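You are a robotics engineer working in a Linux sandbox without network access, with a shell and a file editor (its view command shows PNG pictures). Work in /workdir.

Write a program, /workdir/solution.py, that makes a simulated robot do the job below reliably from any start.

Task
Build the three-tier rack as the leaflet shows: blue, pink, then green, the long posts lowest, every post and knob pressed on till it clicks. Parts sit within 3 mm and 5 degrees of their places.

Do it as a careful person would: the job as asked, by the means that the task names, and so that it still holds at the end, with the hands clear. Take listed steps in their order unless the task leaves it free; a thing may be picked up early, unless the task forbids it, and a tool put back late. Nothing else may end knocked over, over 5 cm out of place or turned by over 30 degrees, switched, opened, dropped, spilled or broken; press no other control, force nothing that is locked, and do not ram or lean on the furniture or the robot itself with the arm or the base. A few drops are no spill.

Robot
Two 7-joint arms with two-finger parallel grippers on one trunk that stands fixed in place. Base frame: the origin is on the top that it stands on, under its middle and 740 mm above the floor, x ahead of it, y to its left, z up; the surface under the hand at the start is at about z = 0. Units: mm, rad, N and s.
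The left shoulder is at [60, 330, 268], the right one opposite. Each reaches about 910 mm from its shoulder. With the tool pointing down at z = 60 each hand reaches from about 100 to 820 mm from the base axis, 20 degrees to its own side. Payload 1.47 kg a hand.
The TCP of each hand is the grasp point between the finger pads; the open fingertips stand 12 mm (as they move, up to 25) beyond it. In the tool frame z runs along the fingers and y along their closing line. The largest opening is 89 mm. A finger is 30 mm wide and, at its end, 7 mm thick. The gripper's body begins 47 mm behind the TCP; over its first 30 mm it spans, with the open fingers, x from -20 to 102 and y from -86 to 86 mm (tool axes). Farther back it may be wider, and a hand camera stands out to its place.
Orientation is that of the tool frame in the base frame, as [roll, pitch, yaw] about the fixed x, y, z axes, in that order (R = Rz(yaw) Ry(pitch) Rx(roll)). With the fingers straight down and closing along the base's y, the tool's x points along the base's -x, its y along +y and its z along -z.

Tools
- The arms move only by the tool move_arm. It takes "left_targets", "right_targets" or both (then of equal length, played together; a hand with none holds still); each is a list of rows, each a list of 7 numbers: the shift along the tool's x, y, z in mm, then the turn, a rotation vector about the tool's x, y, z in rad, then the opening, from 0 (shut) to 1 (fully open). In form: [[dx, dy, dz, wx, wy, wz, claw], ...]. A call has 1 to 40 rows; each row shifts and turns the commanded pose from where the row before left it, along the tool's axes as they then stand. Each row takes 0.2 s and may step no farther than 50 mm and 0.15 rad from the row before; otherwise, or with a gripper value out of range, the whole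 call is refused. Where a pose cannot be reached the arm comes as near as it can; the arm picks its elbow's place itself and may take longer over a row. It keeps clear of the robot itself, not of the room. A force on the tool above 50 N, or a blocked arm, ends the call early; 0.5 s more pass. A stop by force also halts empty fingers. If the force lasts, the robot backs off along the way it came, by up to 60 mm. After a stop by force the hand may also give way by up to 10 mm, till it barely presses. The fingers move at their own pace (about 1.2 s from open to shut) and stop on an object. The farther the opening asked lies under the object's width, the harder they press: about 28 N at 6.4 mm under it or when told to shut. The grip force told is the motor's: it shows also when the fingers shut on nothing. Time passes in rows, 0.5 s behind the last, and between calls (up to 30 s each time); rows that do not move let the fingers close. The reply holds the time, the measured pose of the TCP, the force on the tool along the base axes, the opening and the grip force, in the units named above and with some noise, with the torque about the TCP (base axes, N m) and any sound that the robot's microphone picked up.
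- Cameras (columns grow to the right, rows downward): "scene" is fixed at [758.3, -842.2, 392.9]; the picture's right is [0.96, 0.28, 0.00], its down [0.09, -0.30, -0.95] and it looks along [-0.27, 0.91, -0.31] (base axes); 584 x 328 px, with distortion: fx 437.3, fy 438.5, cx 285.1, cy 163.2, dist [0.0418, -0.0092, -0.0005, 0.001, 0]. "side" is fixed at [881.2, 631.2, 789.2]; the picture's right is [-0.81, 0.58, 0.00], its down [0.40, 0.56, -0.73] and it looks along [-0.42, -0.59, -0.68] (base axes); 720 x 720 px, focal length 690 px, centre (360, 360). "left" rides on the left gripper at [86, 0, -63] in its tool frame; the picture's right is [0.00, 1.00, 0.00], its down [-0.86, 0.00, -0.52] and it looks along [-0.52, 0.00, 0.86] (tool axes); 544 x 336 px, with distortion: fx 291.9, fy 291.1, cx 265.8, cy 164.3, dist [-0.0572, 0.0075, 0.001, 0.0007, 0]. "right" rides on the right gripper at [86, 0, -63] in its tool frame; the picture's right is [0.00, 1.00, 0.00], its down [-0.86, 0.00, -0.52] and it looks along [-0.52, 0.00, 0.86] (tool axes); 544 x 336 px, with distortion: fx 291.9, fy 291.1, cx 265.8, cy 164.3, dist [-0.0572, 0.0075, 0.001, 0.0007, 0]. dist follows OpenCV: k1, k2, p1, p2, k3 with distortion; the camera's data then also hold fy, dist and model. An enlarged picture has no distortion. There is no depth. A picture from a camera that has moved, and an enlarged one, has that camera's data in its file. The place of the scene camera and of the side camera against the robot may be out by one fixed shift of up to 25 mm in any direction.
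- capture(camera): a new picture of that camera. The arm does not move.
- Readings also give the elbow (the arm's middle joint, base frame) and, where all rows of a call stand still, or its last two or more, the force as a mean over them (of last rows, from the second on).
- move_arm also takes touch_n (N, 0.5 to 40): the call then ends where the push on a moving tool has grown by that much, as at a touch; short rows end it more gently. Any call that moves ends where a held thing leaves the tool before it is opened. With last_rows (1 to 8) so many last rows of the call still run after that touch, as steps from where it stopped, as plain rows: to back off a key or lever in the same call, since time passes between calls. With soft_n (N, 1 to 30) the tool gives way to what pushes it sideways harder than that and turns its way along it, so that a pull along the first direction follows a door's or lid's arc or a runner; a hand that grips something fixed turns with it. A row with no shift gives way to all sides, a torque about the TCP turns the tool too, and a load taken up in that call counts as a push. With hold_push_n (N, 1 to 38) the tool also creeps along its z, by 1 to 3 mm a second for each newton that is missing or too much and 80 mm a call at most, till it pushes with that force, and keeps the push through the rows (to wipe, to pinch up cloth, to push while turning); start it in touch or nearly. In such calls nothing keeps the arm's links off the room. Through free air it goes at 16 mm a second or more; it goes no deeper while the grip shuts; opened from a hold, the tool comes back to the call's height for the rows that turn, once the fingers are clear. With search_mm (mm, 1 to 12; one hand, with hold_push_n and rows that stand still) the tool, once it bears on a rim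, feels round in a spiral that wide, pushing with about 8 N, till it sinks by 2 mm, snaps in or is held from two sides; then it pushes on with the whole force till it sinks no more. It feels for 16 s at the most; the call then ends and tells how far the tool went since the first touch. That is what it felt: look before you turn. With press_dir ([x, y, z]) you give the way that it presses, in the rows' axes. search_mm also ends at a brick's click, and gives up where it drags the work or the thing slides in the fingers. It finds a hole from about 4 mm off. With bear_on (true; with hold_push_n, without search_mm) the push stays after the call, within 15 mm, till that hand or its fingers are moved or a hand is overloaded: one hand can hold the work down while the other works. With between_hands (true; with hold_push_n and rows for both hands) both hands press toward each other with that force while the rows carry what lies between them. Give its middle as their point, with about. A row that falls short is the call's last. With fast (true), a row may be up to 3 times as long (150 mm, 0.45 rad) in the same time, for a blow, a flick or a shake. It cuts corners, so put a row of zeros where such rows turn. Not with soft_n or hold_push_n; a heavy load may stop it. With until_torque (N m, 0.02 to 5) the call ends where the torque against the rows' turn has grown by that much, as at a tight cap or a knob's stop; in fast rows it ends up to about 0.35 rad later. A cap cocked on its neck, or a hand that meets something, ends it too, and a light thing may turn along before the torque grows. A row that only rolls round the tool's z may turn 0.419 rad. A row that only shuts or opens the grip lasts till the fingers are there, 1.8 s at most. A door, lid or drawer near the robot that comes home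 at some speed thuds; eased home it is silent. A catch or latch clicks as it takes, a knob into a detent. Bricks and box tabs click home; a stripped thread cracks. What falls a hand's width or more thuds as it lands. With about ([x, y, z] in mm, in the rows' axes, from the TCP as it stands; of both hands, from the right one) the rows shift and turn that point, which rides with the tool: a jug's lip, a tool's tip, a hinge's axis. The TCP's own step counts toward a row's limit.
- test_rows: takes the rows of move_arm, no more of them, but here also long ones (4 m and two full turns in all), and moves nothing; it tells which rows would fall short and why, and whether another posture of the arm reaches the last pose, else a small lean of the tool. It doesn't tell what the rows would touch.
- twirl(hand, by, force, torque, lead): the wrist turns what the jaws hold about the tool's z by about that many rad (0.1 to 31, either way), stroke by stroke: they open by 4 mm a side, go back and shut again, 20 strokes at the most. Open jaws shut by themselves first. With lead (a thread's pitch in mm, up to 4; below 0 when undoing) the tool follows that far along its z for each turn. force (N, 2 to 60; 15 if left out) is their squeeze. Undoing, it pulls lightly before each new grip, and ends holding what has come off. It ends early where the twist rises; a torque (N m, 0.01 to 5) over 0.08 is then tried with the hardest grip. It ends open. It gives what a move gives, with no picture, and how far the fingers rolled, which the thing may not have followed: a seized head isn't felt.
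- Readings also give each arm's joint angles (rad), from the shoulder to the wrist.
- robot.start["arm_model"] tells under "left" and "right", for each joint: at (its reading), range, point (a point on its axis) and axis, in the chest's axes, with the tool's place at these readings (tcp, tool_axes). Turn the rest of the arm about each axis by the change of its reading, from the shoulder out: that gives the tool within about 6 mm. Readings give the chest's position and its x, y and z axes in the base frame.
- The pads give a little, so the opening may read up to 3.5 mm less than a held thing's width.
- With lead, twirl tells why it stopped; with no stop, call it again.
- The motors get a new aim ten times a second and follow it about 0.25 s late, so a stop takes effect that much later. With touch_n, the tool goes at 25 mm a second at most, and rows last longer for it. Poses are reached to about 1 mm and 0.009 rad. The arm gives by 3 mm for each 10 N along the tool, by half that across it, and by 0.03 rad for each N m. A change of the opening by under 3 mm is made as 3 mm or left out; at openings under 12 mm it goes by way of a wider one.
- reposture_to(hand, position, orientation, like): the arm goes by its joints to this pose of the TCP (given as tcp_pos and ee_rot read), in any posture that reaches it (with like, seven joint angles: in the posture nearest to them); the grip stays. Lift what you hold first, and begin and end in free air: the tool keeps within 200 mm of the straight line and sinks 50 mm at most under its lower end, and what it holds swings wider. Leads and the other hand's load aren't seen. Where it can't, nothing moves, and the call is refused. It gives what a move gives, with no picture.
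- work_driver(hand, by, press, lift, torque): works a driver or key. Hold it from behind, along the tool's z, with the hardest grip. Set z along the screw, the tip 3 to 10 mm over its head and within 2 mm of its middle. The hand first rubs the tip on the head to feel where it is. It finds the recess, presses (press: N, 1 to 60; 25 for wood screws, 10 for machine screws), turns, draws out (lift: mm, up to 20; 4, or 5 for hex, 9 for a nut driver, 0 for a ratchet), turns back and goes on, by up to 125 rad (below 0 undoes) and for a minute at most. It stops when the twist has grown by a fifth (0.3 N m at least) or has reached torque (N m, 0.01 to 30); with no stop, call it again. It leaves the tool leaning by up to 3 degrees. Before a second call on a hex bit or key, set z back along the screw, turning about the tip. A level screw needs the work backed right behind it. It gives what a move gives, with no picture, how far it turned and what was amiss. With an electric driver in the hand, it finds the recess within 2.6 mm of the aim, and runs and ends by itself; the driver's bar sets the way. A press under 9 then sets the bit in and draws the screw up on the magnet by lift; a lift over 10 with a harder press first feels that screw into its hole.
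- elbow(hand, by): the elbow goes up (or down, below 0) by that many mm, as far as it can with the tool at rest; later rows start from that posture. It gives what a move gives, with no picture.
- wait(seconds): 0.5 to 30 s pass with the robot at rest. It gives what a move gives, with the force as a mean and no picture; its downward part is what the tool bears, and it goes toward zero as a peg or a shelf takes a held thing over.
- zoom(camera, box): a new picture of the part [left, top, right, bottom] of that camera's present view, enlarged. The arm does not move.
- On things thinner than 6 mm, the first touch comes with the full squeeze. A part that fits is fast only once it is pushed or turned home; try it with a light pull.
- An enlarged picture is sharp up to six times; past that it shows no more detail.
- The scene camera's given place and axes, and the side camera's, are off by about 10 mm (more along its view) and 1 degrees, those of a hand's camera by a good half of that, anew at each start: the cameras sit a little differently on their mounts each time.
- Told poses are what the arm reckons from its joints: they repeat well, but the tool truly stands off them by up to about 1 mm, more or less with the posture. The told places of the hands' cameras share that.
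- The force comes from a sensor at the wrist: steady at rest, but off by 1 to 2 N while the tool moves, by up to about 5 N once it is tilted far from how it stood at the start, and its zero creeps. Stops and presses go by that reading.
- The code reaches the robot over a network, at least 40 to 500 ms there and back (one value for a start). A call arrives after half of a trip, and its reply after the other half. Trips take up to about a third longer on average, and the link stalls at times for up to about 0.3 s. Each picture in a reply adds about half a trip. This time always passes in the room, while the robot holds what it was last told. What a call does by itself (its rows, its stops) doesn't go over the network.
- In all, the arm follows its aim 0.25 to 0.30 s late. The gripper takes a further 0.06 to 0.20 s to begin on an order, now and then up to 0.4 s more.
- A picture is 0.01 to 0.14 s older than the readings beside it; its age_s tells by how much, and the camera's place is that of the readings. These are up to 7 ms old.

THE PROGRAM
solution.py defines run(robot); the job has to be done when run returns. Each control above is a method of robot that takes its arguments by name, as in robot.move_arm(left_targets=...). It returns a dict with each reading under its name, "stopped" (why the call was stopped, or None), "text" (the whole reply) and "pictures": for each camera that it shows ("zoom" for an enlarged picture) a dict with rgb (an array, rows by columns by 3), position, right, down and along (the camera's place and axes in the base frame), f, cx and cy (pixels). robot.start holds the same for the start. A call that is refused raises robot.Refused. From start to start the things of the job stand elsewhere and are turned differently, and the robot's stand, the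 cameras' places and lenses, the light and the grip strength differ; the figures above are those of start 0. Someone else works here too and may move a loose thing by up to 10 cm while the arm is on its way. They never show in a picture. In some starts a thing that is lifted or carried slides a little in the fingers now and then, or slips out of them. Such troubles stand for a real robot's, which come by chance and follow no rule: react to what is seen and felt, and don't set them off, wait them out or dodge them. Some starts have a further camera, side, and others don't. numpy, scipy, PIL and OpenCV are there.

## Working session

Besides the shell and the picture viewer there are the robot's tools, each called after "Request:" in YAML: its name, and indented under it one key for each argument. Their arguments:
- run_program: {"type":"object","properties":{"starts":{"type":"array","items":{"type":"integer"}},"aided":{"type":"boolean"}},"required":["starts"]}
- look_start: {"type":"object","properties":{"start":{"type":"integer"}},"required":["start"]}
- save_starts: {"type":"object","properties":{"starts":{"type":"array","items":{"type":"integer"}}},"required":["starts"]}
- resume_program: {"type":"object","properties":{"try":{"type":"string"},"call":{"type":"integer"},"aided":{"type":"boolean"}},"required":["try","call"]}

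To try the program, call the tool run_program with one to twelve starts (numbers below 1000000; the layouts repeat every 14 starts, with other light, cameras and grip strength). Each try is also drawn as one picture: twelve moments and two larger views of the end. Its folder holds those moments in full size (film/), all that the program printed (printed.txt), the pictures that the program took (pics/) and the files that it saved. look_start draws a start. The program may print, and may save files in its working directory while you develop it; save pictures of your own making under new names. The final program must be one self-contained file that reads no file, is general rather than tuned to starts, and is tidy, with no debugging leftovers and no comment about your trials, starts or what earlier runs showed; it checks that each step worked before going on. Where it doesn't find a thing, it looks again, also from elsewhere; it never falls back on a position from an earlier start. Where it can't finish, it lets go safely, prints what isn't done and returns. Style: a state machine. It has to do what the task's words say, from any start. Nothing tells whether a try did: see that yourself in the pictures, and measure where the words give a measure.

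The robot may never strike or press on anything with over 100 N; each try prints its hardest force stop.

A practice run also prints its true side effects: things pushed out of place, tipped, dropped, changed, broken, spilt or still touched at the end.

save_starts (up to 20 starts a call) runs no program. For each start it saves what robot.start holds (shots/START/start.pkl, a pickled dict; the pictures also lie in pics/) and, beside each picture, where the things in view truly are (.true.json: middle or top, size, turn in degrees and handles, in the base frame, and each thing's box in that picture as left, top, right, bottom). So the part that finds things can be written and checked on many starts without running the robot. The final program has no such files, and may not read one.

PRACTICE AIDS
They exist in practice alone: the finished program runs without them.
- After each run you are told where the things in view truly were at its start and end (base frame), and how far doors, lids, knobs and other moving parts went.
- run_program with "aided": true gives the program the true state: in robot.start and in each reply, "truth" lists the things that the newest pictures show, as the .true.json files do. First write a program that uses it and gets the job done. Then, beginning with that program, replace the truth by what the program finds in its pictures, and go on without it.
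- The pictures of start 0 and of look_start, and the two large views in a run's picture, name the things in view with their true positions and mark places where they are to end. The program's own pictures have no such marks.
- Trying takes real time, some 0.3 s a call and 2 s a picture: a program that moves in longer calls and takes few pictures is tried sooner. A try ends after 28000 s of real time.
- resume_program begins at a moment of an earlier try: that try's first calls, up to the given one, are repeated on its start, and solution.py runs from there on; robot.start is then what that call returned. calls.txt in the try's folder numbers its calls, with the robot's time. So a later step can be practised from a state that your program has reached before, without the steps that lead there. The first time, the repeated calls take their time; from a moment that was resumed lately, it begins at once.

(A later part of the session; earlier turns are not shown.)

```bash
        rack = Body("rack", self.base, rack_shape(level, frozenset(range(4))))
        left = [body for body in self.loose if body.name in TIERS[level + 1:] + FITTINGS[level:]
                and body is not part and body not in but]
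        return best_grasp(self.arms, part, [rack, *self.fixtures, *left])

    def plan(self):
        """Chooses the next step of the leaflet. Parts that would be out of reach are moved first."""
        if self.occupied - self.fixed:
            return State.PRESS_HOME
        if len(self.fixed) == 4 and self.level == 2:
            return State.INSPECT
        self.unchecked = [part for part in self.unchecked if part in self.loose
                          and not ((grasp := self.later_grasp(part)) and grasp.merit > 0)]
        name = FITTINGS[self.level] if len(self.fixed) < 4 else TIERS[self.level + 1]
        due = [body for body in self.loose if body.name == name]
        for bodies, aside in ((self.unchecked, True), (due, False), (due, True)):
            grasps = [best_grasp(self.arms, body, self.obstacles(body), aside) for body in bodies]
            if any(grasps):
                self.grasp = max(filter(None, grasps), key=lambda grasp: grasp.merit)
                self.after_pick = (State.SET_ASIDE if aside else
                                   State.FIT_TIER if name in TIERS else
                                   State.FIT_PART if is_upright(self.grasp.body) else State.HAND_OVER)
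                return State.PICK
        raise Trouble(f"no {name} is {'within reach' if due else 'to be seen'}")

    def pick(self):
        """Looks at the thing once more from just above it, grasps it and lifts it."""
        grasp, arm = self.grasp, self.grasp.arm
        for _ in range(3):
            arm.claw = (WIDEST if grasp.body.name in TIERS else max(grasp.opening, 34)) / WIDEST
            others = self.obstacles(grasp.body)
            if grasp.body.name in TIERS:
                self.travel(arm, arm.unfolded(raised(grasp.tool, 2 * HOVER)))
                body, support = align([arm.look()], grasp.body, (10, 10, 0.5, 0.005, 0.005, 0.1),
                                      {0: (6, 1), 1: (6, 1), 5: (0.04, 0.02)}, others)
            else:
                self.travel(arm, arm.unfolded(raised(grasp.tool, HOVER)))
                body, support = fit_part([arm.look(grasp.body.middle, 1.3)], grasp.body, others, 7)
            if support < 0.6:
                raise Trouble(f"the {body.name} is not where it was")
            self.loose[self.loose.index(grasp.body)] = body
            planned = grasp.tool
            grasp = best_grasp([arm], body, others, self.after_pick is State.SET_ASIDE, planned)
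            if grasp is None:
                raise Trouble(f"the {body.name} cannot be grasped")
            if norm(turn_of(inv(planned) @ grasp.tool)) < 0.3:
                break
        self.grasp, arm.claw = grasp, grasp.opening / WIDEST
        self.travel(arm, raised(grasp.tool, 36))
        if arm.feel(grasp.tool) > 4:
            raise Trouble(f"the fingers met something on the way down to the {body.name}")
        self.loose.remove(body)
        arm.take(body)
        arm.go(raised(grasp.tool, 36), 15.0)
        return self.after_pick

    def set_aside(self):
        """Puts the part down on a bare spot where it can be grasped when its turn comes."""
        arm, part = self.grasp.arm, self.grasp.body
        balls, middle = balls_of(self.obstacles()), body_middle(part) * (1, 1, 0)
        spots = [spot for spot in self.spots * (1, 1, 0)
                 if self.rack.shape.bounds.distance(carry(inv(self.base), [spot]), 0) > 75]
        for spot in sorted(spots, key=lambda spot: norm(spot - middle)):
            for turn in (0, 0.8, -0.8, 1.6, -1.6):
                move = pose(spot, turn * UP) @ pose(-middle)
                tool, moved = move @ self.grasp.tool, part.at(move @ part.pose)
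                if (arm.has_room(tool) and abs(arm.twist(tool)) < TWIST_LIMIT
                        and clearance(tool, 30, balls, arm.load) > 12
                        and (later := self.later_grasp(moved)) and later.merit > 10):
                    self.put_down(arm, tool)
                    self.loose.append(moved)
                    return State.PLAN
        raise Trouble(f"there is no bare spot for the {part.name}")

    def put_down(self, arm, tool):
        self.travel(arm, raised(tool, 25))
        arm.feel(raised(tool, -2), 3.0, 3.0)
        arm.release(arm.width + 10)
        arm.go(raised(tool, 45), 15.0)

    def hand_over(self):
        """The other hand takes a part that was lying by its top end."""
        giver = self.grasp.arm
        taker = self.partner(giver)
        self.travel(giver, meeting_pose(giver, taker, self.rack, self.obstacles()))
        taker.claw = 40 / WIDEST
        self.travel(taker, taking_pose(giver.carried) @ pose(-HOVER * UP), alone=False)
        part = self.see_load(giver, [taker.look(giver.carried.middle, 1.5)], [giver.gripper], 3.0)
        goal = taking_pose(part)
        taker.go(goal @ pose(-36 * UP))
        if taker.feel(goal) > 4:
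            taker.go(goal @ pose(-HOVER * UP))
            raise Trouble("the hands met on passing the part")
        taker.take(part)
        giver.release(36)
        giver.go(giver.aim @ pose(-70 * UP), 20.0)
        self.park(giver)
        return State.FIT_PART

    def see_load(self, arm, views, others=(), play=1.0):
        """Measures how a post or knob sits between the pads, where it can slide and swing."""
        pivot = arm.tool @ pose((fingertip(2 * RADIUS) - 10) * UP)
        spread = (4, play, 4, 0.01, 0.1, 0.01)
        for slide, turn in ((3, 0.0), (14, 0.5)):
            ranges = {0: (slide, 1), 1: (play, 1), 2: (slide, 1), 4: (turn, 0.05)}
            part, _ = align(views, arm.carried, spread, ranges, others, pivot)
            part, support = align(views, part, spread, None, others, pivot)
            if support > (0.5 if turn else 0.75):
                return part
        raise Trouble(f"the {part.name} is not to be seen in the {arm.side} hand")

    def aim_part(self, arm, corner):
        """Brings the part over a stud and measures both; gives the part's pose when it is home."""
        balls = balls_of(self.obstacles())

        def home(yaw):
            return upright_pose(arm, self.seat(corner), yaw)

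        def suits(yaw):
            tool = home(yaw) @ inv(arm.load.pose)
            return (arm.has_room(raised(tool, 40)) and abs(arm.twist(tool)) < TWIST_LIMIT
                    and clearance(tool, 32, balls) > ENOUGH)

        for _ in range(4):
            yaw = next(filter(suits, working_yaw(arm) * np.array([1, -1, 0.5, 1.5, 0, 2])), 0.0)
            self.travel(arm, raised(home(yaw), STUD + 24) @ inv(arm.load.pose))
            views = [arm.look()]
            part = self.see_load(arm, views)
            self.track_rack(views, [part])
            miss = norm(part.foot - self.seat(corner) - (STUD + 24) * UP)
            if miss < 6 and part.axis[2] > 0.99:
                break
            arm.load = part.at(inv(arm.tool) @ part.pose)
        views.append(arm.look(self.seat(corner) + 22 * UP, 2.8))
        part, _ = align(views, part, (4, 1, 4, 0.01, 0.1, 0.01), pivot=arm.tool @ pose(15 * UP))
        self.track_rack(views[1:], [part], roam=0)
        arm.load = part.at(inv(views[1].tool) @ part.pose)
        return home(yaw)

    def lower_onto(self, arm, place, search):
        """Lowers the load onto its studs; gives how far above its place it came to rest."""
        arm.creep(place, (STUD + 11, STUD + 7, STUD + 4, STUD + 2))
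        line = arm.aim
        arm.feel(raised(line, -STUD - 5), 2.0, 3.5)
        arm.aim = raised(line, arm.tool[2, 3] - line[2, 3] - 2)
        if search and arm.carried.foot[2] - place[2, 3] > 5:
            arm.play([arm.aim] * 3, hold_push_n=10, search_mm=4,
                     press_dir=(-arm.aim[2, :3]).tolist())
            arm.aim = arm.tool
        return arm.carried.foot[2] - place[2, 3]

    def fit_part(self):
        """Sets a post or knob on a free stud and presses it on until it clicks."""
        arm = next(arm for arm in self.arms if arm.load)
        name = arm.load.name
        corner = max(set(range(4)) - self.occupied, key=lambda c: arm.sign * self.seat(c)[1]
                     - self.seat(c)[0])
        clicks = self.link.clicks
        for attempt in range(4):
            place = self.aim_part(arm, corner)
            tare = arm.force
            if self.lower_onto(arm, place, search=attempt > 1) < 5:
                break
            arm.go(raised(arm.aim, 20), 10.0)
        else:
            raise Trouble(f"the {name} does not go onto its stud")
        arm.press(32, tare, clicks)
        arm.release(34)
        arm.go(raised(arm.aim, HOVER), 20.0)
        views = [arm.look()]
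        self.track_rack(views, [Body.of(name, place)], 5.0)
        if self.link.clicks > clicks:
            self.fixed.add(corner)
        elif not self.bears_part(views, corner):
            raise Trouble(f"the {name} does not stand on its stud")
        self.occupied.add(corner)
        return State.PLAN

    def tamp(self, point, limit):
        """Presses on a point of the rack with shut fingers; gives their height at the end."""
        arm = self.arms[int(point[1] < 0)]
        tool = pinch(point, working_yaw(arm), 0)
        arm.claw = 0.0
        self.travel(arm, raised(tool, 25))
        tare, clicks = arm.force, self.link.clicks
        arm.feel(raised(tool, -6), 3.0, 3.5)
        arm.press(limit, tare, clicks)
        height = arm.tool[2, 3] - tool[2, 3]
        arm.go(raised(tool, 40), 15.0)
        return height

    def press_home(self):
        """Presses from above on a part that stands on its stud but has not been heard to click."""
        corner = min(self.occupied - self.fixed)
        name, clicks = FITTINGS[self.level], self.link.clicks
        height = self.tamp(self.seat(corner) + (LENGTH[name] + STUD * (name != "knob")) * UP, 40)
        if self.link.clicks == clicks and abs(height) > 3:
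            raise Trouble(f"the {name} does not click home")
        self.fixed.add(corner)
        return State.PLAN

    def watch_corners(self, watcher, height):
        return [watcher.look(carry(self.base, (x, y, height)), 4.0) for x, y in CORNERS]

    def fit_tier(self):
        """Sets a tier on the four posts while the other hand's camera measures them and it."""
        arm = self.grasp.arm
        watcher, name, height = self.partner(arm), arm.load.name, storey(self.level + 1)
        middle = carry(self.base, (height + 15) * UP)
        watcher.claw = 1.0
        outlook = watcher.viewpoint(middle, watcher.sign * np.pi / 2, 0.78, 380)
        self.travel(watcher, watcher.unfolded(outlook), alone=False)
        self.track_rack([watcher.look(middle, 1.5)])
        self.track_rack(self.watch_corners(watcher, height - 15), roam=0)

        def camera_side(place):
            return arm.sign * (place @ inv(arm.load.pose))[1, 0]

        place = max((raised(self.base, height) @ pose(turn=turn * UP) for turn in (0, np.pi)),
                    key=camera_side)
        for attempt in range(4):
            self.travel(arm, raised(place, STUD + 25) @ inv(arm.load.pose), alone=False)
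            self.see_tier(arm, [watcher.look(arm.carried.middle, 1.8)], True)
            arm.creep(place, (STUD + 13,))
            self.see_tier(arm, self.watch_corners(watcher, height + 40), False)
            tare = arm.force
            if self.lower_onto(arm, place, search=attempt > 1) < 5:
                break
            arm.go(raised(arm.aim, 20), 10.0)
        else:
            raise Trouble(f"the {name} tier does not go onto the posts")
        arm.press(6, tare, self.link.clicks)
        arm.release(20)
        arm.go(raised(arm.aim, HOVER), 20.0)
        self.level, self.occupied, self.fixed = self.level + 1, set(), set()
        self.park(arm)
        tier, support = align([watcher.look(middle, 1.8)], Body.of(name, place),
                              (5, 5, 5, 0.1, 0.1, 0.1), {0: (5, 1), 1: (5, 1), 2: (6, 2)})
        if support < 0.5:
            raise Trouble(f"the {name} tier does not sit on the posts")
        self.stand_rack(raised(tier.pose, place[2, 3] - tier.foot[2]))
        for x, y in CORNERS:
            if carry(tier.pose, (x, y, 0))[2] > place[2, 3] + 2:
                self.tamp(carry(tier.pose, (x, y, BOSS + STUD)), 15)
        return State.PLAN

    def see_tier(self, arm, views, coarse):
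        """Measures how the tier hangs in the hand."""
        pivot = arm.tool @ pose(15 * UP)
        spread = (8, 3, 8, 0.05, 0.15, 0.03)
        searches = [{0: (4, 1), 1: (4, 1), 2: (4, 1), 3: (0.04, 0.02)},
                    {0: (15, 1.5), 1: (1.5, 1.5), 2: (9, 1.5), 3: (0.09, 0.03), 4: (0.3, 0.02)}]
        for ranges in searches if coarse else [None]:
            tier, support = align(views, arm.carried, spread, ranges, [arm.gripper], pivot)
            if support > 0.55:
                arm.load = tier.at(inv(arm.tool) @ tier.pose)
                return
        raise Trouble(f"the {tier.name} tier is not to be seen in the {arm.side} hand")

    def inspect(self):
        """With the hands clear, looks whether the whole rack stands with all four knobs on it."""
        views = sum(self.look_around().values(), [])
        self.track_rack(nearest(views, self.rack_top, 3))
        self.fixed = {corner for corner in self.fixed if self.bears_part(views, corner)}
        if len(self.fixed) < 4:
            raise Trouble("a knob is missing from the rack")
        print("The rack is built.")
        return State.DONE

    def free_hands(self):
        """Puts down whatever is held and takes both hands away."""
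        for arm in sorted(self.arms, key=lambda arm: arm.load is not None):
            if arm.load:
                arm.go(raised(arm.aim, 20), 10.0)
                self.put_down(arm, self.grasp.tool if arm is self.grasp.arm else upright_pose(
                    arm, body_middle(self.grasp.body) - RADIUS * UP, 0) @ inv(arm.load.pose))
            elif not np.allclose(arm.aim, arm.home):
                if arm.claw == 0:
                    arm.grip(min(arm.width + 8, WIDEST))
                arm.go(arm.unfolded(arm.aim @ pose(-40 * UP)), 15.0)
            self.park(arm)

    def recover(self):
        self.free_hands()
        return State.CALIBRATE if self.base is None else State.SURVEY

    def give_up(self):
        try:
            self.free_hands()
        except Trouble as trouble:
            print(f"The hands could not be cleared: {trouble}")
        steps = [f"{4 - len(self.fixed)} x {FITTINGS[self.level]}"] * (len(self.fixed) < 4)
        for level in range(self.level + 1, 3):
            steps += [f"{TIERS[level]} tier", f"4 x {FITTINGS[level]}"]
        print(f"Stopped, because {self.last_trouble}. Not done: {', '.join(steps) or 'last check'}.")
        return State.DONE


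def run(robot):
    Builder(robot).run()
E
python3 build.py; wc -l rack.py
python3 - <<'E'
s=open('/workdir/dev.py').read()
s=s.replace("error=self.camera_error,","error=self.camera_error,bias=self.bias,")
s+='''
def six(T):
    from scipy.spatial.transform import Rotation
    return np.r_[T[:3,3],np.degrees(Rotation.from_matrix(T[:3,:3]).as_rotvec())]
def run(robot,rack):
    L=Log(rack,robot); align=rack.align; fits=[]
    def align2(views,body,spread,ranges=None,others=(),pivot=None):
        b,s=align(views,body,spread,ranges,others,pivot); who=sys._getframe(1).f_code.co_name+'<'+sys._getframe(2).f_code.co_name
        if 'find_parts' not in who and not who.startswith('calibrate'):
            L.say('  fit%d'%len(fits),who,body.name,[v.index for v in views],'s %.2f'%s,'foot',b.foot,'d',b.foot-body.foot,'turn',six(b.pose@np.linalg.inv(body.pose))[3:],'axis',b.axis*100)
            fits.append(dict(views=[v.index for v in views],body=body,result=b,spread=spread,ranges=ranges,others=list(others),pivot=pivot,who=who,support=s))
        return b,s
    rack.align=align2
    def wrap(name):
        f=getattr(rack.Builder,name)
        def g(self,*a,**k):
            L.say('==',name.upper(),self.grasp and (self.grasp.arm.side,self.grasp.body.name,self.grasp.body.foot,'merit %.1f'%self.grasp.merit,self.grasp.opening,self.after_pick.name) if name=='pick' else '')
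            try: r=f(self,*a,**k)
            except rack.Trouble as e: L.say('!! TROUBLE',e); raise
            if name=='take_stock': L.say('stock',self.level,self.occupied,self.fixed,[(b.name,np.round(b.middle).tolist(),np.round(b.axis,1).tolist()) for b in self.loose+self.fixtures])
            if name=='lower_onto': L.say('LOWER',a[0].load.name,'%.1f'%r,'off',a[0].carried.foot-a[1][:3,3],'F',a[0].force)
            return r
        setattr(rack.Builder,name,g)
    for n in [s.name.lower() for s in rack.State if s.name!='DONE']+['take_stock','lower_onto','tamp']: wrap(n)
    try: rack.Builder(robot).run()
    finally: L.close(); pickle.dump(fits,open('fits.pkl','wb'))
'''
open('/workdir/dev.py','w').write(s)
s=open('/workdir/off.py').read()
s=s.replace(".correct(z['error'])",".correct(z['error'],z.get('bias',(0,0,0)))")
open('/workdir/off.py','w').write(s)
E
cat > devsol.py <<'E'
import sys; sys.path.insert(0,'/workdir')
import rack,dev
rack.MOST_TROUBLES=2
def run(robot): dev.run(robot,rack)
E
cp devsol.py solution.py
cat > fv.py <<'E'
"""fv.py run fit-indices...: draws logged fits"""
from off import *
import sys
run=sys.argv[1]; V=views(run); F=pickle.load(open(f'runs/{run}/fits.pkl','rb')); ims=[]
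for a in sys.argv[2:]:
    if a[0]=='v': ims.append(V[int(a[1:])].rgb); continue
    f=F[int(a)]; ims+=[draw(V[i],[f['result']],f['others'],k=1) for i in f['views']]
sheet(ims,min(3,len(ims)))
E
python3 -m pyflakes rack.py 2>/dev/null
```

```text
1572 rack.py
```

Request:
run_program:
  starts: [49]
  aided: true

```text
start 49: the program crashed; ended at 104 s after 48 calls; force stops 0; side effects: none; picture: runs/009_start49/film.png
truly, at the start (base frame, mm): pink rack tier middle [390.0, 325.0, 30.0], turned 90.0 degrees; green rack tier middle [376.0, -254.0, 30.0], turned -5.0 degrees; long post middle [560.0, -105.0, 52.0], turned -90.0 degrees; long post middle [530.0, -165.0, 52.0], turned -90.0 degrees; long post middle [560.0, -225.0, 52.0], turned -90.0 degrees; long post middle [530.0, -285.0, 52.0], turned -90.0 degrees; short post middle [498.0, 319.0, 22.0], turned -156.0 degrees; short post middle [580.0, 155.0, 22.0], turned 116.0 degrees; short post middle [573.0, 278.0, 22.0], turned 81.0 degrees; short post middle [510.0, 181.0, 22.0], turned -51.0 degrees; rack knob middle [539.0, 133.0, 23.0], turned -22.0 degrees; rack knob middle [542.0, 27.0, 23.0], turned -152.0 degrees; rack knob middle [382.0, -83.0, 23.0], turned 92.0 degrees; rack knob middle [575.0, 197.0, 23.0], turned 61.0 degrees; blue rack tier middle [410.0, 45.0, 30.0], turned 90.0 degrees; three-tier rack leaflet middle [160.0, -31.0, 133.0], turned 90.0 degrees
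truly, at the end (base frame, mm): pink rack tier middle [390.0, 325.0, 30.0], turned 90.0 degrees; green rack tier middle [376.0, -254.0, 30.0], turned -5.0 degrees; long post middle [560.0, -105.0, 52.0], turned -90.0 degrees; long post middle [530.0, -165.0, 52.0], turned -90.0 degrees; long post middle [560.0, -225.0, 52.0], turned -90.0 degrees; long post middle [530.0, -285.0, 52.0], turned -90.0 degrees; short post middle [498.0, 319.0, 22.0], turned -156.0 degrees; short post middle [580.0, 155.0, 22.0], turned 116.0 degrees; short post middle [573.0, 278.0, 22.0], turned 81.0 degrees; short post middle [510.0, 181.0, 22.0], turned -51.0 degrees; rack knob middle [539.0, 133.0, 23.0], turned -22.0 degrees; rack knob middle [542.0, 27.0, 23.0], turned -152.0 degrees; rack knob middle [382.0, -83.0, 23.0], turned 92.0 degrees; rack knob middle [575.0, 197.0, 23.0], turned 61.0 degrees; blue t-shirt middle [235.0, -549.0, 28.0], its own corners (two of the hem, then the upper outer ends) [[298.0, -567.0, 2.0], [269.0, -480.0, 2.0], [239.0, -453.0, 1.0], [279.0, -631.0, 1.0]], the middle of its top edge [135.0, -528.0, 2.0], 20% lying open
real 87 s, 20 views
Traceback (most recent call last):
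  File "solution.py", line 4, in run
    def run(robot): dev.run(robot,rack)
                    ~~~~~~~^^^^^^^^^^^^
  File "/workdir/dev.py", line 56, in run
    try: rack.Builder(robot).run()
         ~~~~~~~~~~~~~~~~~~~~~~~^^
  File "/workdir/rack.py", line 1132, in run
    state = getattr(self, state.name.lower())()
  File "/workdir/dev.py", line 49, in g
    try: r=f(self,*a,**k)
           ~^^^^^^^^^^^^^
  File "/workdir/rack.py", line 1263, in calibrate
    self.take_stock(everything)
    ~~~~~~~~~~~~~~~^^^^^^^^^^^^
  File "/workdir/dev.py", line 49, in g
    try: r=f(self,*a,**k)
           ~^^^^^^^^^^^^^
  File "/workdir/rack.py", line 1218, in take_stock
    self.occupied = {c for c in range(4) if c in self.fixed or self.bears_part(views, c)}
                                                               ~~~~~~~~~~~~~~~^^^^^^^^^^
  File "/workdir/rack.py", line 1176, in bears_part
    pale = [view.is_pale(head[0]) for view in views if view.sees(head, margin=0)[0]]
            ^^^^^^^^^^^^
AttributeError: 'View' object has no attribute 'is_pale'
```

```bash
cd /workdir && ls && wc -l src/* && cat src/1_geometry.py src/2_vision.py
```

```text
__pycache__
build.py
dev.py
devsol.py
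fv.py
mont.py
off.py
pics
pk.py
rack.py
runs
shots
solution.py
src
start0
t1.py
t2.py
t3.py
t4.py
t5.py
t6.py
t7.py
v
xlib.py
  305 src/1_geometry.py
  238 src/2_vision.py
  160 src/3_finding.py
  240 src/4_arms.py
  147 src/5_planning.py
  482 src/6_machine.py
 1572 total
"""Builds the three-tier rack with two arms, guided by the hand cameras and the wrist forces.

The file has five parts: shapes, vision, arms, grasp planning and the state machine.
Lengths are in mm, angles in rad, forces in N. A pose is a 4 x 4 matrix in the base frame.
"""
from dataclasses import dataclass, replace
from enum import Enum, auto
from functools import cached_property, lru_cache
from itertools import product

import cv2
import numpy as np
from numpy.linalg import inv, norm
from scipy.optimize import least_squares
from scipy.spatial.distance import cdist
from scipy.spatial.transform import Rotation

# ---------------------------------------------------------------------------------- shapes

UP = np.array([0.0, 0.0, 1.0])
BOARD = 12.0                  # thickness of the kit board
RADIUS = 9.5                  # of posts and knobs
STUD = 10.0                   # height of a stud
BOSS = 26.0                   # height of a tier's corner boss
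WALL = 22.0                   # height of a tier's wall
FLOOR = 3.0                   # thickness of a tier's floor
HALF_X, HALF_Y = 92.0, 57.0   # from a tier's middle to its studs
CORNERS = [(HALF_X, HALF_Y), (-HALF_X, HALF_Y), (-HALF_X, -HALF_Y), (HALF_X, -HALF_Y)]
LEAFLET_WIDTH, LEAFLET_HEIGHT, LEAFLET_LEAN = 420.0, 300.0, 0.47
TIERS = ("blue", "pink", "green")
FITTINGS = ("long post", "short post", "knob")      # what is pressed onto each tier
LENGTH = {"long post": 70.0, "short post": 50.0, "knob": 22.0}      # without the stud


def pose(shift=(0, 0, 0), turn=(0, 0, 0)):
    matrix = np.eye(4)
    matrix[:3, :3] = Rotation.from_rotvec(np.array(turn, float)).as_matrix()
    matrix[:3, 3] = shift
    return matrix


def frame(x_axis, z_axis, origin):
    matrix = np.eye(4)
    matrix[:3] = np.c_[x_axis, np.cross(z_axis, x_axis), z_axis, origin]
    return matrix


def carry(matrix, points):
    return np.asarray(points, float) @ matrix[:3, :3].T + matrix[:3, 3]


def turn_of(matrix):
    return Rotation.from_matrix(matrix[:3, :3]).as_rotvec()


def swing(start, end):
    """The smallest turn that takes one unit vector to another."""
    axis = np.cross(start, end)
    return axis * np.arctan2(norm(axis), np.dot(start, end)) / max(norm(axis), 1e-12)


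def raised(matrix, height):
    return pose(height * UP) @ matrix


def wrap(angle):
    return (angle + np.pi) % (2 * np.pi) - np.pi


def gap(balls, others):
    """The least distance between two sets of balls, each given as rows of (centre, radius)."""
    return (cdist(balls[:, :3], others[:, :3]) - balls[:, 3:] - others[:, 3]).min(initial=np.inf)


class Lathe:
    """A convex body of revolution about an upright axis. Its profile lists (radius, height);
    the rings named in `creases` show as edges even where they are no part of the silhouette."""

    def __init__(self, profile, creases=(), foot=(0, 0, 0)):
        self.profile, self.creases = np.array(profile, float), creases
        self.foot = np.array(foot, float)
        self.radius = self.profile[:, 0].max()
        self.low, self.high = self.profile[0, 1], self.profile[-1, 1]

    def at(self, shift):
        return Lathe(self.profile, self.creases, self.foot + shift)

    def outline(self, eye, step):
        """Rows of (point, tangent) along the edges that are seen from the eye."""
        eye = eye - self.foot
        knots = np.vstack([(0, self.low), self.profile, (0, self.high)])
        runs = np.diff(knots, axis=0)
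        away, bearing = np.hypot(*eye[:2]) + 1e-9, np.arctan2(eye[1], eye[0])
        rows = []
        for i, (r, h) in enumerate(self.profile):
            a = np.linspace(-np.pi, np.pi, int(2 * np.pi * r / step), endpoint=False)
            below, above = (dh * (away * np.cos(a) - r) > dr * (eye[2] - h)
                            for dr, dh in runs[i:i + 2])
            a = a[below | above if i in self.creases else below ^ above] + bearing
            rows.append(np.c_[r * np.cos(a), r * np.sin(a), h + 0 * a,
                              -np.sin(a), np.cos(a), 0 * a])
            dr, dh = run = runs[i + 1]
            graze = (r + dr * (eye[2] - h) / dh) / away if dh > step else 1
            if abs(graze) < 1:
                count = int(norm(run) / step)
                line = (r, h) + np.outer((np.arange(count) + 0.5) / count, run)
                for a in (bearing + np.arccos(graze), bearing - np.arccos(graze)):
                    plane = np.array([[np.cos(a), np.sin(a), 0], UP])
                    rows.append(np.c_[line @ plane, np.tile(run @ plane / norm(run), (count, 1))])
        return np.vstack(rows) + np.r_[self.foot, 0, 0, 0]

    def hides(self, points, eye, margin):
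        start, ray = points - self.foot, eye - points + 1e-9
        a, b = (ray[:, :2] ** 2).sum(1), (start[:, :2] * ray[:, :2]).sum(1)
        square = b * b - a * ((start[:, :2] ** 2).sum(1) - (self.radius + margin) ** 2)
        root = np.sqrt(np.maximum(square, 0))
        ends = (np.array([[self.low - margin], [self.high + margin]]) - start[:, 2]) / ray[:, 2]
        enter = np.maximum((-b - root) / a, ends.min(0)).clip(0)
        return enter < np.minimum((root - b) / a, ends.max(0))

    def balls(self):
        """Rows of (centre, radius) of spheres that together stand in for the body."""
        inset = min(0.7 * self.radius, (self.high - self.low) / 2)
        heights = np.linspace(self.low + inset, self.high - inset,
                              int((self.high - self.low) / 6) + 1)
        return np.c_[self.foot + np.outer(heights, UP), self.radius + 0 * heights]


class Box:
    """A block along the axes. Only a block that is `edged` adds its long edges to outlines."""

    def __init__(self, corner, opposite, edged=False):
        self.low, self.high = np.minimum(corner, opposite) * 1.0, np.maximum(corner, opposite) * 1.0
        self.edged = edged

    def at(self, shift):
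        return Box(self.low + shift, self.high + shift, self.edged)

    def outline(self, eye, step):
        rows = [np.empty((0, 6))]
        if self.edged:
            along = int(np.argmax(self.high - self.low))
            across = 1 - along
            ends, facing = (self.low, self.high), (eye < self.low, eye > self.high)
            places = np.arange(self.low[along], self.high[along], 4 * step)
            for side, top in product((0, 1), repeat=2):
                if facing[side][across] != facing[top][2]:
                    line = np.zeros((len(places), 6))
                    line[:, along], line[:, 3 + along] = places, 1
                    line[:, across], line[:, 2] = ends[side][across], ends[top][2]
                    rows.append(line)
        return np.vstack(rows)

    def hides(self, points, eye, margin):
        ray = eye - points + 1e-9
        near, far = (self.low - margin - points) / ray, (self.high + margin - points) / ray
        return np.minimum(near, far).max(1).clip(0) < np.maximum(near, far).min(1)

    def distance(self, centres, radii):
        outside = np.maximum(self.low - centres, centres - self.high).clip(0)
        return (norm(outside, axis=1) - radii).min(initial=np.inf)

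    def balls(self):
        size = self.high - self.low
        radius = size.min() / 2
        spans = [np.linspace(low + radius, high - radius, int(np.ceil(length / (5 + radius))) + 1)
                 for low, high, length in zip(self.low, self.high, size - 2 * radius)]
        return np.array(list(product(*spans, [radius])))


class Shape:
    """A rigid thing made of lathes and boxes."""

    def __init__(self, solids):
        self.solids = list(solids)

    def outline(self, eye, step):
        pieces = [solid.outline(eye, step) for solid in self.solids]
        owner = np.repeat(np.arange(len(pieces)), [len(piece) for piece in pieces])
        rows = np.vstack(pieces)
        for i, solid in enumerate(self.solids):
            seen = (owner == i) | ~solid.hides(rows[:, :3], eye, 0.5)
            rows, owner = rows[seen], owner[seen]
        return rows

    @cached_property
    def balls(self):
        return np.vstack([solid.balls() for solid in self.solids])

    @cached_property
    def bounds(self):
        centres, radii = self.balls[:, :3], self.balls[:, 3:]
        return Box((centres - radii).min(0), (centres + radii).max(0))


def pillar(radius, height):
    """A post or a boss: a socket below, a stud on top."""
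    return [Lathe([(5.6, 0), (radius - 0.7, 0), (radius, 0.7), (radius, height - 0.7),
                   (radius - 0.7, height)], creases=(0,)),
            Lathe([(5, height), (5, height + STUD - 1.5), (3.8, height + STUD)])]


def tier_shape():
    solids = [solid.at((x, y, 0)) for x, y in CORNERS for solid in pillar(10.5, BOSS)]
    for x, y in CORNERS[::2]:
        solids.append(Box((-x, y - 1.5, 0), (x, y + 1.5, WALL), edged=True))
        solids.append(Box((x - 1.5, -y, 0), (x + 1.5, y, WALL), edged=True))
    return Shape(solids + [Box((-HALF_X, -HALF_Y, 0), (HALF_X, HALF_Y, FLOOR))])


SHAPES = {
    **dict.fromkeys(TIERS, tier_shape()),
    "long post": Shape(pillar(RADIUS, LENGTH["long post"])),
    "short post": Shape(pillar(RADIUS, LENGTH["short post"])),
    "knob": Shape([Lathe([(5.6, 0), (8.8, 0), (RADIUS, 0.7), (RADIUS, 17), (5.5, 22)], (0,))]),
    "peg": Shape([Lathe([(4.3, 0), (4.3, 8), (3.5, 9)])]),
}


def storey(level):
    """How high the foot of a tier stands above the foot of the rack."""
    return sum(BOSS + LENGTH[name] for name in FITTINGS[:level])


def seat_of(level, corner):
    return np.array([*CORNERS[corner], storey(level) + BOSS])


@lru_cache(maxsize=None)
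def rack_shape(level, corners, lowest=0):
    """The rack up to the tier of that level, with fittings on the given corners of that tier."""
    solids = []
    for each in range(lowest, level + 1):
        solids += [solid.at(storey(each) * UP) for solid in SHAPES[TIERS[each]].solids]
        solids += [solid.at(seat_of(each, corner)) for solid in SHAPES[FITTINGS[each]].solids
                   for corner in (corners if each == level else range(4))]
    return Shape(solids)


def fingertip(opening):
    """How far the fingertips stand beyond the TCP."""
    return np.interp(opening, [0, 19, 40, 65, 89], [24.1, 25, 23.5, 19.5, 12])


@lru_cache(maxsize=None)
def gripper_shape(opening):
    """Pads, fingers and knuckles, then linkage, body, plug and wrist."""
    tip, half = fingertip(opening), opening / 2
    boxes = []
    for side in (1, -1):
        boxes += [Box((-16, side * half, tip - 41), (16, side * (half + 6.5), tip)),
                  Box((-10, side * half, tip - 41), (10, side * (half + 13), tip - 10)),
                  Box((-11, side * half, tip - 62), (11, side * (half + 28), tip - 38))]
    return Shape(boxes + [Box((-12, -52 - 0.8 * half, -62), (12, 52 + 0.8 * half, -34)),
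                          Box((-25, -50, -145), (37, 50, -45)),
                          Box((-54, -22, -122), (-20, 22, -78)),
                          Box((-46, -46, -330), (46, 46, -145))])


CAMERA_BOXES = [Box((68, -14, -102), (103, 14, -45)), Box((30, -14, -115), (85, 14, -70))]


@dataclass(frozen=True, eq=False)
class Body:
    """A thing at a pose. Its origin is the middle of its foot, its z runs up its axis."""
    name: str
    pose: np.ndarray
    shape: Shape

    @classmethod
    def of(cls, name, place):
        return cls(name, place, SHAPES[name])

    @property
    def foot(self):
        return self.pose[:3, 3]

    @property
    def axis(self):
        return self.pose[:3, 2]

    @cached_property
    def balls(self):
        return np.c_[carry(self.pose, self.shape.balls[:, :3]), self.shape.balls[:, 3]]

    @property
    def middle(self):
        return (self.balls[:, :3].min(0) + self.balls[:, :3].max(0)) / 2

    def at(self, place):
        return replace(self, pose=place)

    def hides(self, points, eye, margin=1.5):
        back = inv(self.pose)
        points, eye = carry(back, points), carry(back, eye)
        hidden = self.shape.bounds.hides(points, eye, margin)
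        if hidden.any():
            near = points[hidden]
            hidden[hidden] = np.any([s.hides(near, eye, margin) for s in self.shape.solids], axis=0)
        return hidden


def balls_of(bodies):
    return np.vstack([np.empty((0, 4))] + [body.balls for body in bodies])


# ---------------------------------------------------------------------------------- vision

HUES = {"blue": (203, 30, 0.22), "pink": (342, 24, 0.22), "green": (130, 45, 0.15),
        "brown": (33, 15, 0.24)}       # middle and half width in degrees, least saturation
DIRECTIONS = 12                        # edge directions told apart in a coarse search


class View:
    """An undistorted picture of a hand camera."""

    def __init__(self, picture, mount, opening):
        self.rgb = np.asarray(picture["rgb"])
        self.size = np.array(self.rgb.shape[1::-1])
        self.focal = picture["f"]
        self.centre = np.array([picture["cx"], picture["cy"]]) - 0.5
        self.told, self.mount, self.opening = camera_pose(picture), mount, round(opening)
        self.depths = {}
        self.correct(np.zeros(6))

    def correct(self, error, bias=(0, 0, 0)):
        """Allows for the camera's shift and turn on its mount, and for the arm's own offset."""
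        self.camera = pose(bias) @ self.told @ pose(error[:3], error[3:])
        self.tool = pose(bias) @ self.told @ inv(self.mount)
        self.gripper = Body("gripper", self.tool, gripper_shape(self.opening))
        return self

    @property
    def eye(self):
        return self.camera[:3, 3]

    def project(self, points):
        """The pixels of points, and the pixels per mm there."""
        local = (points - self.eye) @ self.camera[:3, :3]
        scale = self.focal / np.maximum(local[..., 2], 1e-3)
        return local[..., :2] * scale[..., None] + self.centre, scale

    def sees(self, points, others=(), margin=1.5):
        pixels, _ = self.project(points)
        seen = ((pixels > 3) & (pixels < self.size - 4)).all(1)
        for body in (self.gripper, *others):
            seen[seen] = ~body.hides(points[seen], self.eye, margin)
        return seen

    @cached_property
    def smooth(self):
        return cv2.GaussianBlur(self.rgb.astype(np.float32), (0, 0), 0.8)

    @cached_property
    def hsv(self):
        """Hue, saturation and value, with the colour cast of the black board taken out."""
        value = self.smooth.max(2)
        low, high = np.percentile(value, [12, 30])
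        cast = np.median(self.smooth[(value >= low) & (value <= high)], axis=0) + 1
        return cv2.split(cv2.cvtColor(self.smooth * (cast.mean() / cast), cv2.COLOR_RGB2HSV))

    def mask(self, colour):
        hue, saturation, value = self.hsv
        if colour == "black":
            return value < 1.5 * np.percentile(value, 25)
        if colour == "white":
            ground = cv2.morphologyEx(value, cv2.MORPH_OPEN, np.ones((31, 31), np.uint8))
            return (saturation < 0.2) & (value > ground + 28)
        middle, width, least = HUES[colour]
        return (abs((hue - middle + 180) % 360 - 180) < width) & (saturation > least) & (value > 50)

    def depth_in(self, colour, points):
        """How many mm inside a patch of that colour the points appear; negative outside."""
        if colour not in self.depths:
            mask = self.mask(colour).astype(np.uint8)
            inside, outside = (cv2.distanceTransform(m, cv2.DIST_L2, 5) for m in (mask, 1 - mask))
            self.depths[colour] = np.pad((inside - outside)[1:-1, 1:-1].clip(-999, 999), 1,
                                         constant_values=-999)
        pixels, scale = self.project(points)
        column, row = np.clip(np.rint(pixels), 0, self.size - 1).astype(int).T
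        return self.depths[colour][row, column] / scale

    def trace(self, body, others):
        """The visible outline of a body: points, their pixels, picture normals and scales."""
        _, scale = self.project(body.middle)
        rows = body.shape.outline(carry(inv(body.pose), self.eye), np.clip(2 / scale, 0.8, 2))
        points = carry(body.pose, rows[:, :3])
        seen = self.sees(points, others)
        points, tangents = points[seen], rows[seen, 3:] @ body.pose[:3, :3].T
        pixels, scale = self.project(points)
        normals = (self.project(points + 0.1 * tangents)[0] - pixels)[:, ::-1] * (1, -1)
        return points, pixels, normals / (norm(normals, axis=1, keepdims=True) + 1e-12), scale

    def edges(self, pixels, normals, reach):
        """The offset along each normal to the edge nearby, and that edge's strength."""
        steps = np.arange(-np.ceil(reach) - 2, np.ceil(reach) + 2.1, 0.5)
        across = pixels[:, None] + steps[:, None] * normals[:, None]
        along = (normals[:, ::-1] * (1, -1))[:, None]
        profile = np.mean([cv2.remap(self.smooth, (across + k * along).astype(np.float32), None,
                                     cv2.INTER_LINEAR, borderMode=cv2.BORDER_REPLICATE)
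                           for k in (-1.5, 0, 1.5)], axis=0)
        slope, steps = norm(profile[:, 4:] - profile[:, :-4], axis=2) / 2, steps[3:-3]
        before, here, after = slope[:, :-2], slope[:, 1:-1], slope[:, 2:]
        peaks = np.where((here >= before) & (here > after), here, 0)
        best = np.argmax(np.sqrt(peaks) * np.exp(-0.5 * (steps / reach) ** 2), axis=1)
        before, here, after, peaks = (a[np.arange(len(best)), best]
                                      for a in (before, here, after, peaks))
        bend = np.minimum(before - 2 * here + after, -1e-6)
        return steps[best] + np.clip(0.25 * (before - after) / bend, -0.25, 0.25), peaks

    def edge_maps(self, blur):
        """For each edge direction, how clearly every pixel lies on such an edge (0 to 1)."""
        picture = cv2.GaussianBlur(self.smooth, (0, 0), blur) * (blur / 8)
        dx, dy = cv2.Sobel(picture, -1, 1, 0), cv2.Sobel(picture, -1, 0, 1)
        xx, xy, yy = (dx * dx).sum(2), (dx * dy).sum(2), (dy * dy).sum(2)
        maps = []
        for angle in np.arange(DIRECTIONS) * np.pi / DIRECTIONS:
            c, s = float(np.cos(angle)), float(np.sin(angle))
            across = (c * c * xx + 2 * c * s * xy + s * s * yy).clip(0)
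            strength = (np.sqrt(across) - np.sqrt((xx + yy - across).clip(0))).clip(0)
            maps.append(strength / (strength + 15))
        return np.array(maps)


def camera_pose(picture):
    axes = np.c_[picture["right"], picture["down"], picture["along"]]
    return pose(picture["position"], turn_of(axes))


@dataclass
class Match:
    """Outline points, each with the pixel and the normal of the edge found for it."""
    view: View
    points: np.ndarray
    pixels: np.ndarray
    normals: np.ndarray
    noise: np.ndarray
    tried: int

    def errors(self, motion):
        """How far the moved points lie from their edges, in units of the noise."""
        pixels, _ = self.view.project(carry(motion, self.points))
        return ((pixels - self.pixels) * self.normals).sum(1) / self.noise


def match(view, body, others, reach):
    """Pairs the body's outline with the picture's edges within `reach` mm."""
    points, pixels, normals, scale = view.trace(body, others)
    if len(points) < 12:
        return None
    offset, strength = view.edges(pixels, normals, max(1.8, reach * np.median(scale)))
    good = strength > 4
    return Match(view, points[good], (pixels + offset[:, None] * normals)[good], normals[good],
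                 np.hypot(0.4, 0.15 * scale[good]), len(points))


def sweep(views, body, others, pivot, ranges):
    """Tries a grid of shifts and turns about the pivot; gives the motion that fits best."""
    spans = [np.arange(-round(half / step), round(half / step) + 1) * step
             for half, step in (ranges.get(i, (0, 1)) for i in range(6))]
    shifts = np.array(list(product(*spans[:3])), float)
    turns = [pose(turn=turn) for turn in product(*spans[3:])]
    scores = np.tile(-1e-6 * norm(shifts, axis=1), (len(turns), 1))
    for view in views:
        points, _, normals, scale = view.trace(body, others)
        if len(points) < 12:
            continue
        maps = view.edge_maps(float(np.clip(0.6 * np.median(scale), 0.8, 3)))
        stride = len(points) // 200 + 1
        bins = np.rint(np.arctan2(*normals[::stride].T[::-1]) * DIRECTIONS / np.pi).astype(int)
        for score, turn in zip(scores, turns):
            turned = carry(pivot @ turn @ inv(pivot), points[::stride])
            pixels, _ = view.project(turned + (shifts @ pivot[:3, :3].T)[:, None])
            pixels = np.clip(np.rint(pixels), 0, view.size - 1).astype(int)
            score += maps[bins % DIRECTIONS, pixels[..., 1], pixels[..., 0]].sum(1)
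    turn, shift = np.unravel_index(scores.argmax(), scores.shape)
    return pose(shifts[shift]) @ turns[turn]


def align(views, body, spread, ranges=None, others=(), pivot=None):
    """Fits a body to the edges in the views.

    `spread` tells how far it may be out in each shift and turn of the pivot's axes (the base's
    axes at its middle, if none is given). `ranges` maps some of these six to (half range, step)
    for a coarse search. Gives the fitted body and the share of its outline that was found.
    """
    pivot = pose(body.middle) if pivot is None else pivot
    local = inv(pivot) @ body.pose
    motion = sweep(views, body, others, pivot, ranges) if ranges else np.eye(4)
    stiffness = np.diag(1 / np.square(spread))
    support = 0.0
    for reach, slack in ((2.0, 4), (1.2, 2.5), (0.7, 1.5), (0.7, 1.5)):
        here = pivot @ motion
        matches = [m for view in views if (m := match(view, body.at(here @ local), others, reach))]
        if not matches:
            return body, 0.0
        nudges = [here @ pose(d[:3], d[3:]) @ inv(here) for d in 1e-4 * np.eye(7, 6, -1)]
        errors, *nudged = (np.concatenate([m.errors(nudge) for m in matches]) for nudge in nudges)
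        slopes = (nudged - errors).T / 1e-4
        gone, step = np.r_[motion[:3, 3], turn_of(motion)], np.zeros(6)
        for _ in range(6):
            weighted = 0.1 * slopes.T / (1 + ((errors + slopes @ step) / slack) ** 2) ** 2
            step = -np.linalg.solve(weighted @ slopes + stiffness,
                                    weighted @ errors + stiffness @ gone)
        motion = motion @ pose(step[:3], step[3:])
        support = np.sum(abs(errors + slopes @ step) < 2) / sum(m.tried for m in matches)
    return body.at(pivot @ motion @ local), support


def calibrate(views, tier):
    """Finds a camera's error from its views of one tier that lies on the board.

    Gives that error, the tier, and the share of its outline that was found.
    """
    seen = []
    for view in views:
        found, support = align([view], tier, (15, 15, 10, 0.02, 0.02, 0.05),
                               {0: (21, 1.5), 1: (21, 1.5), 2: (9, 4.5), 5: (0.04, 0.02)})
        if support > 0.5:
            seen.append((view, found))
    if len(seen) < len(views) - 1:
        return np.zeros(6), tier, 0.0
    views, fits = zip(*seen)
    spread = np.array([8, 8, 8, 0.02, 0.02, 0.02, 20, 20, 0.2, 0.002, 0.002, 0.1])

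    def adopt(x):
        x = x * spread
        for view in views:
            view.correct(x[:6])
        return tier.at(tier.pose @ pose(x[6:9], x[9:]))

    def errors(x, pairs):
        place = adopt(x).pose
        return np.concatenate([3 * x] + [m.errors(place @ inv(fit.pose)) for m, fit in pairs])

    x = np.zeros(len(spread))
    for reach in (0.7, 1.0, 0.7):
        pairs = [(m, fit) for view, fit in zip(views, fits) if (m := match(view, fit, (), reach))]
        result = least_squares(errors, x, loss="soft_l1", args=(pairs,))
        x = result.x
        fits = [adopt(x)] * len(views)
    return (x * spread)[:6], fits[0], np.sum(abs(result.fun) < 2) / sum(m.tried for m, _ in pairs)
```

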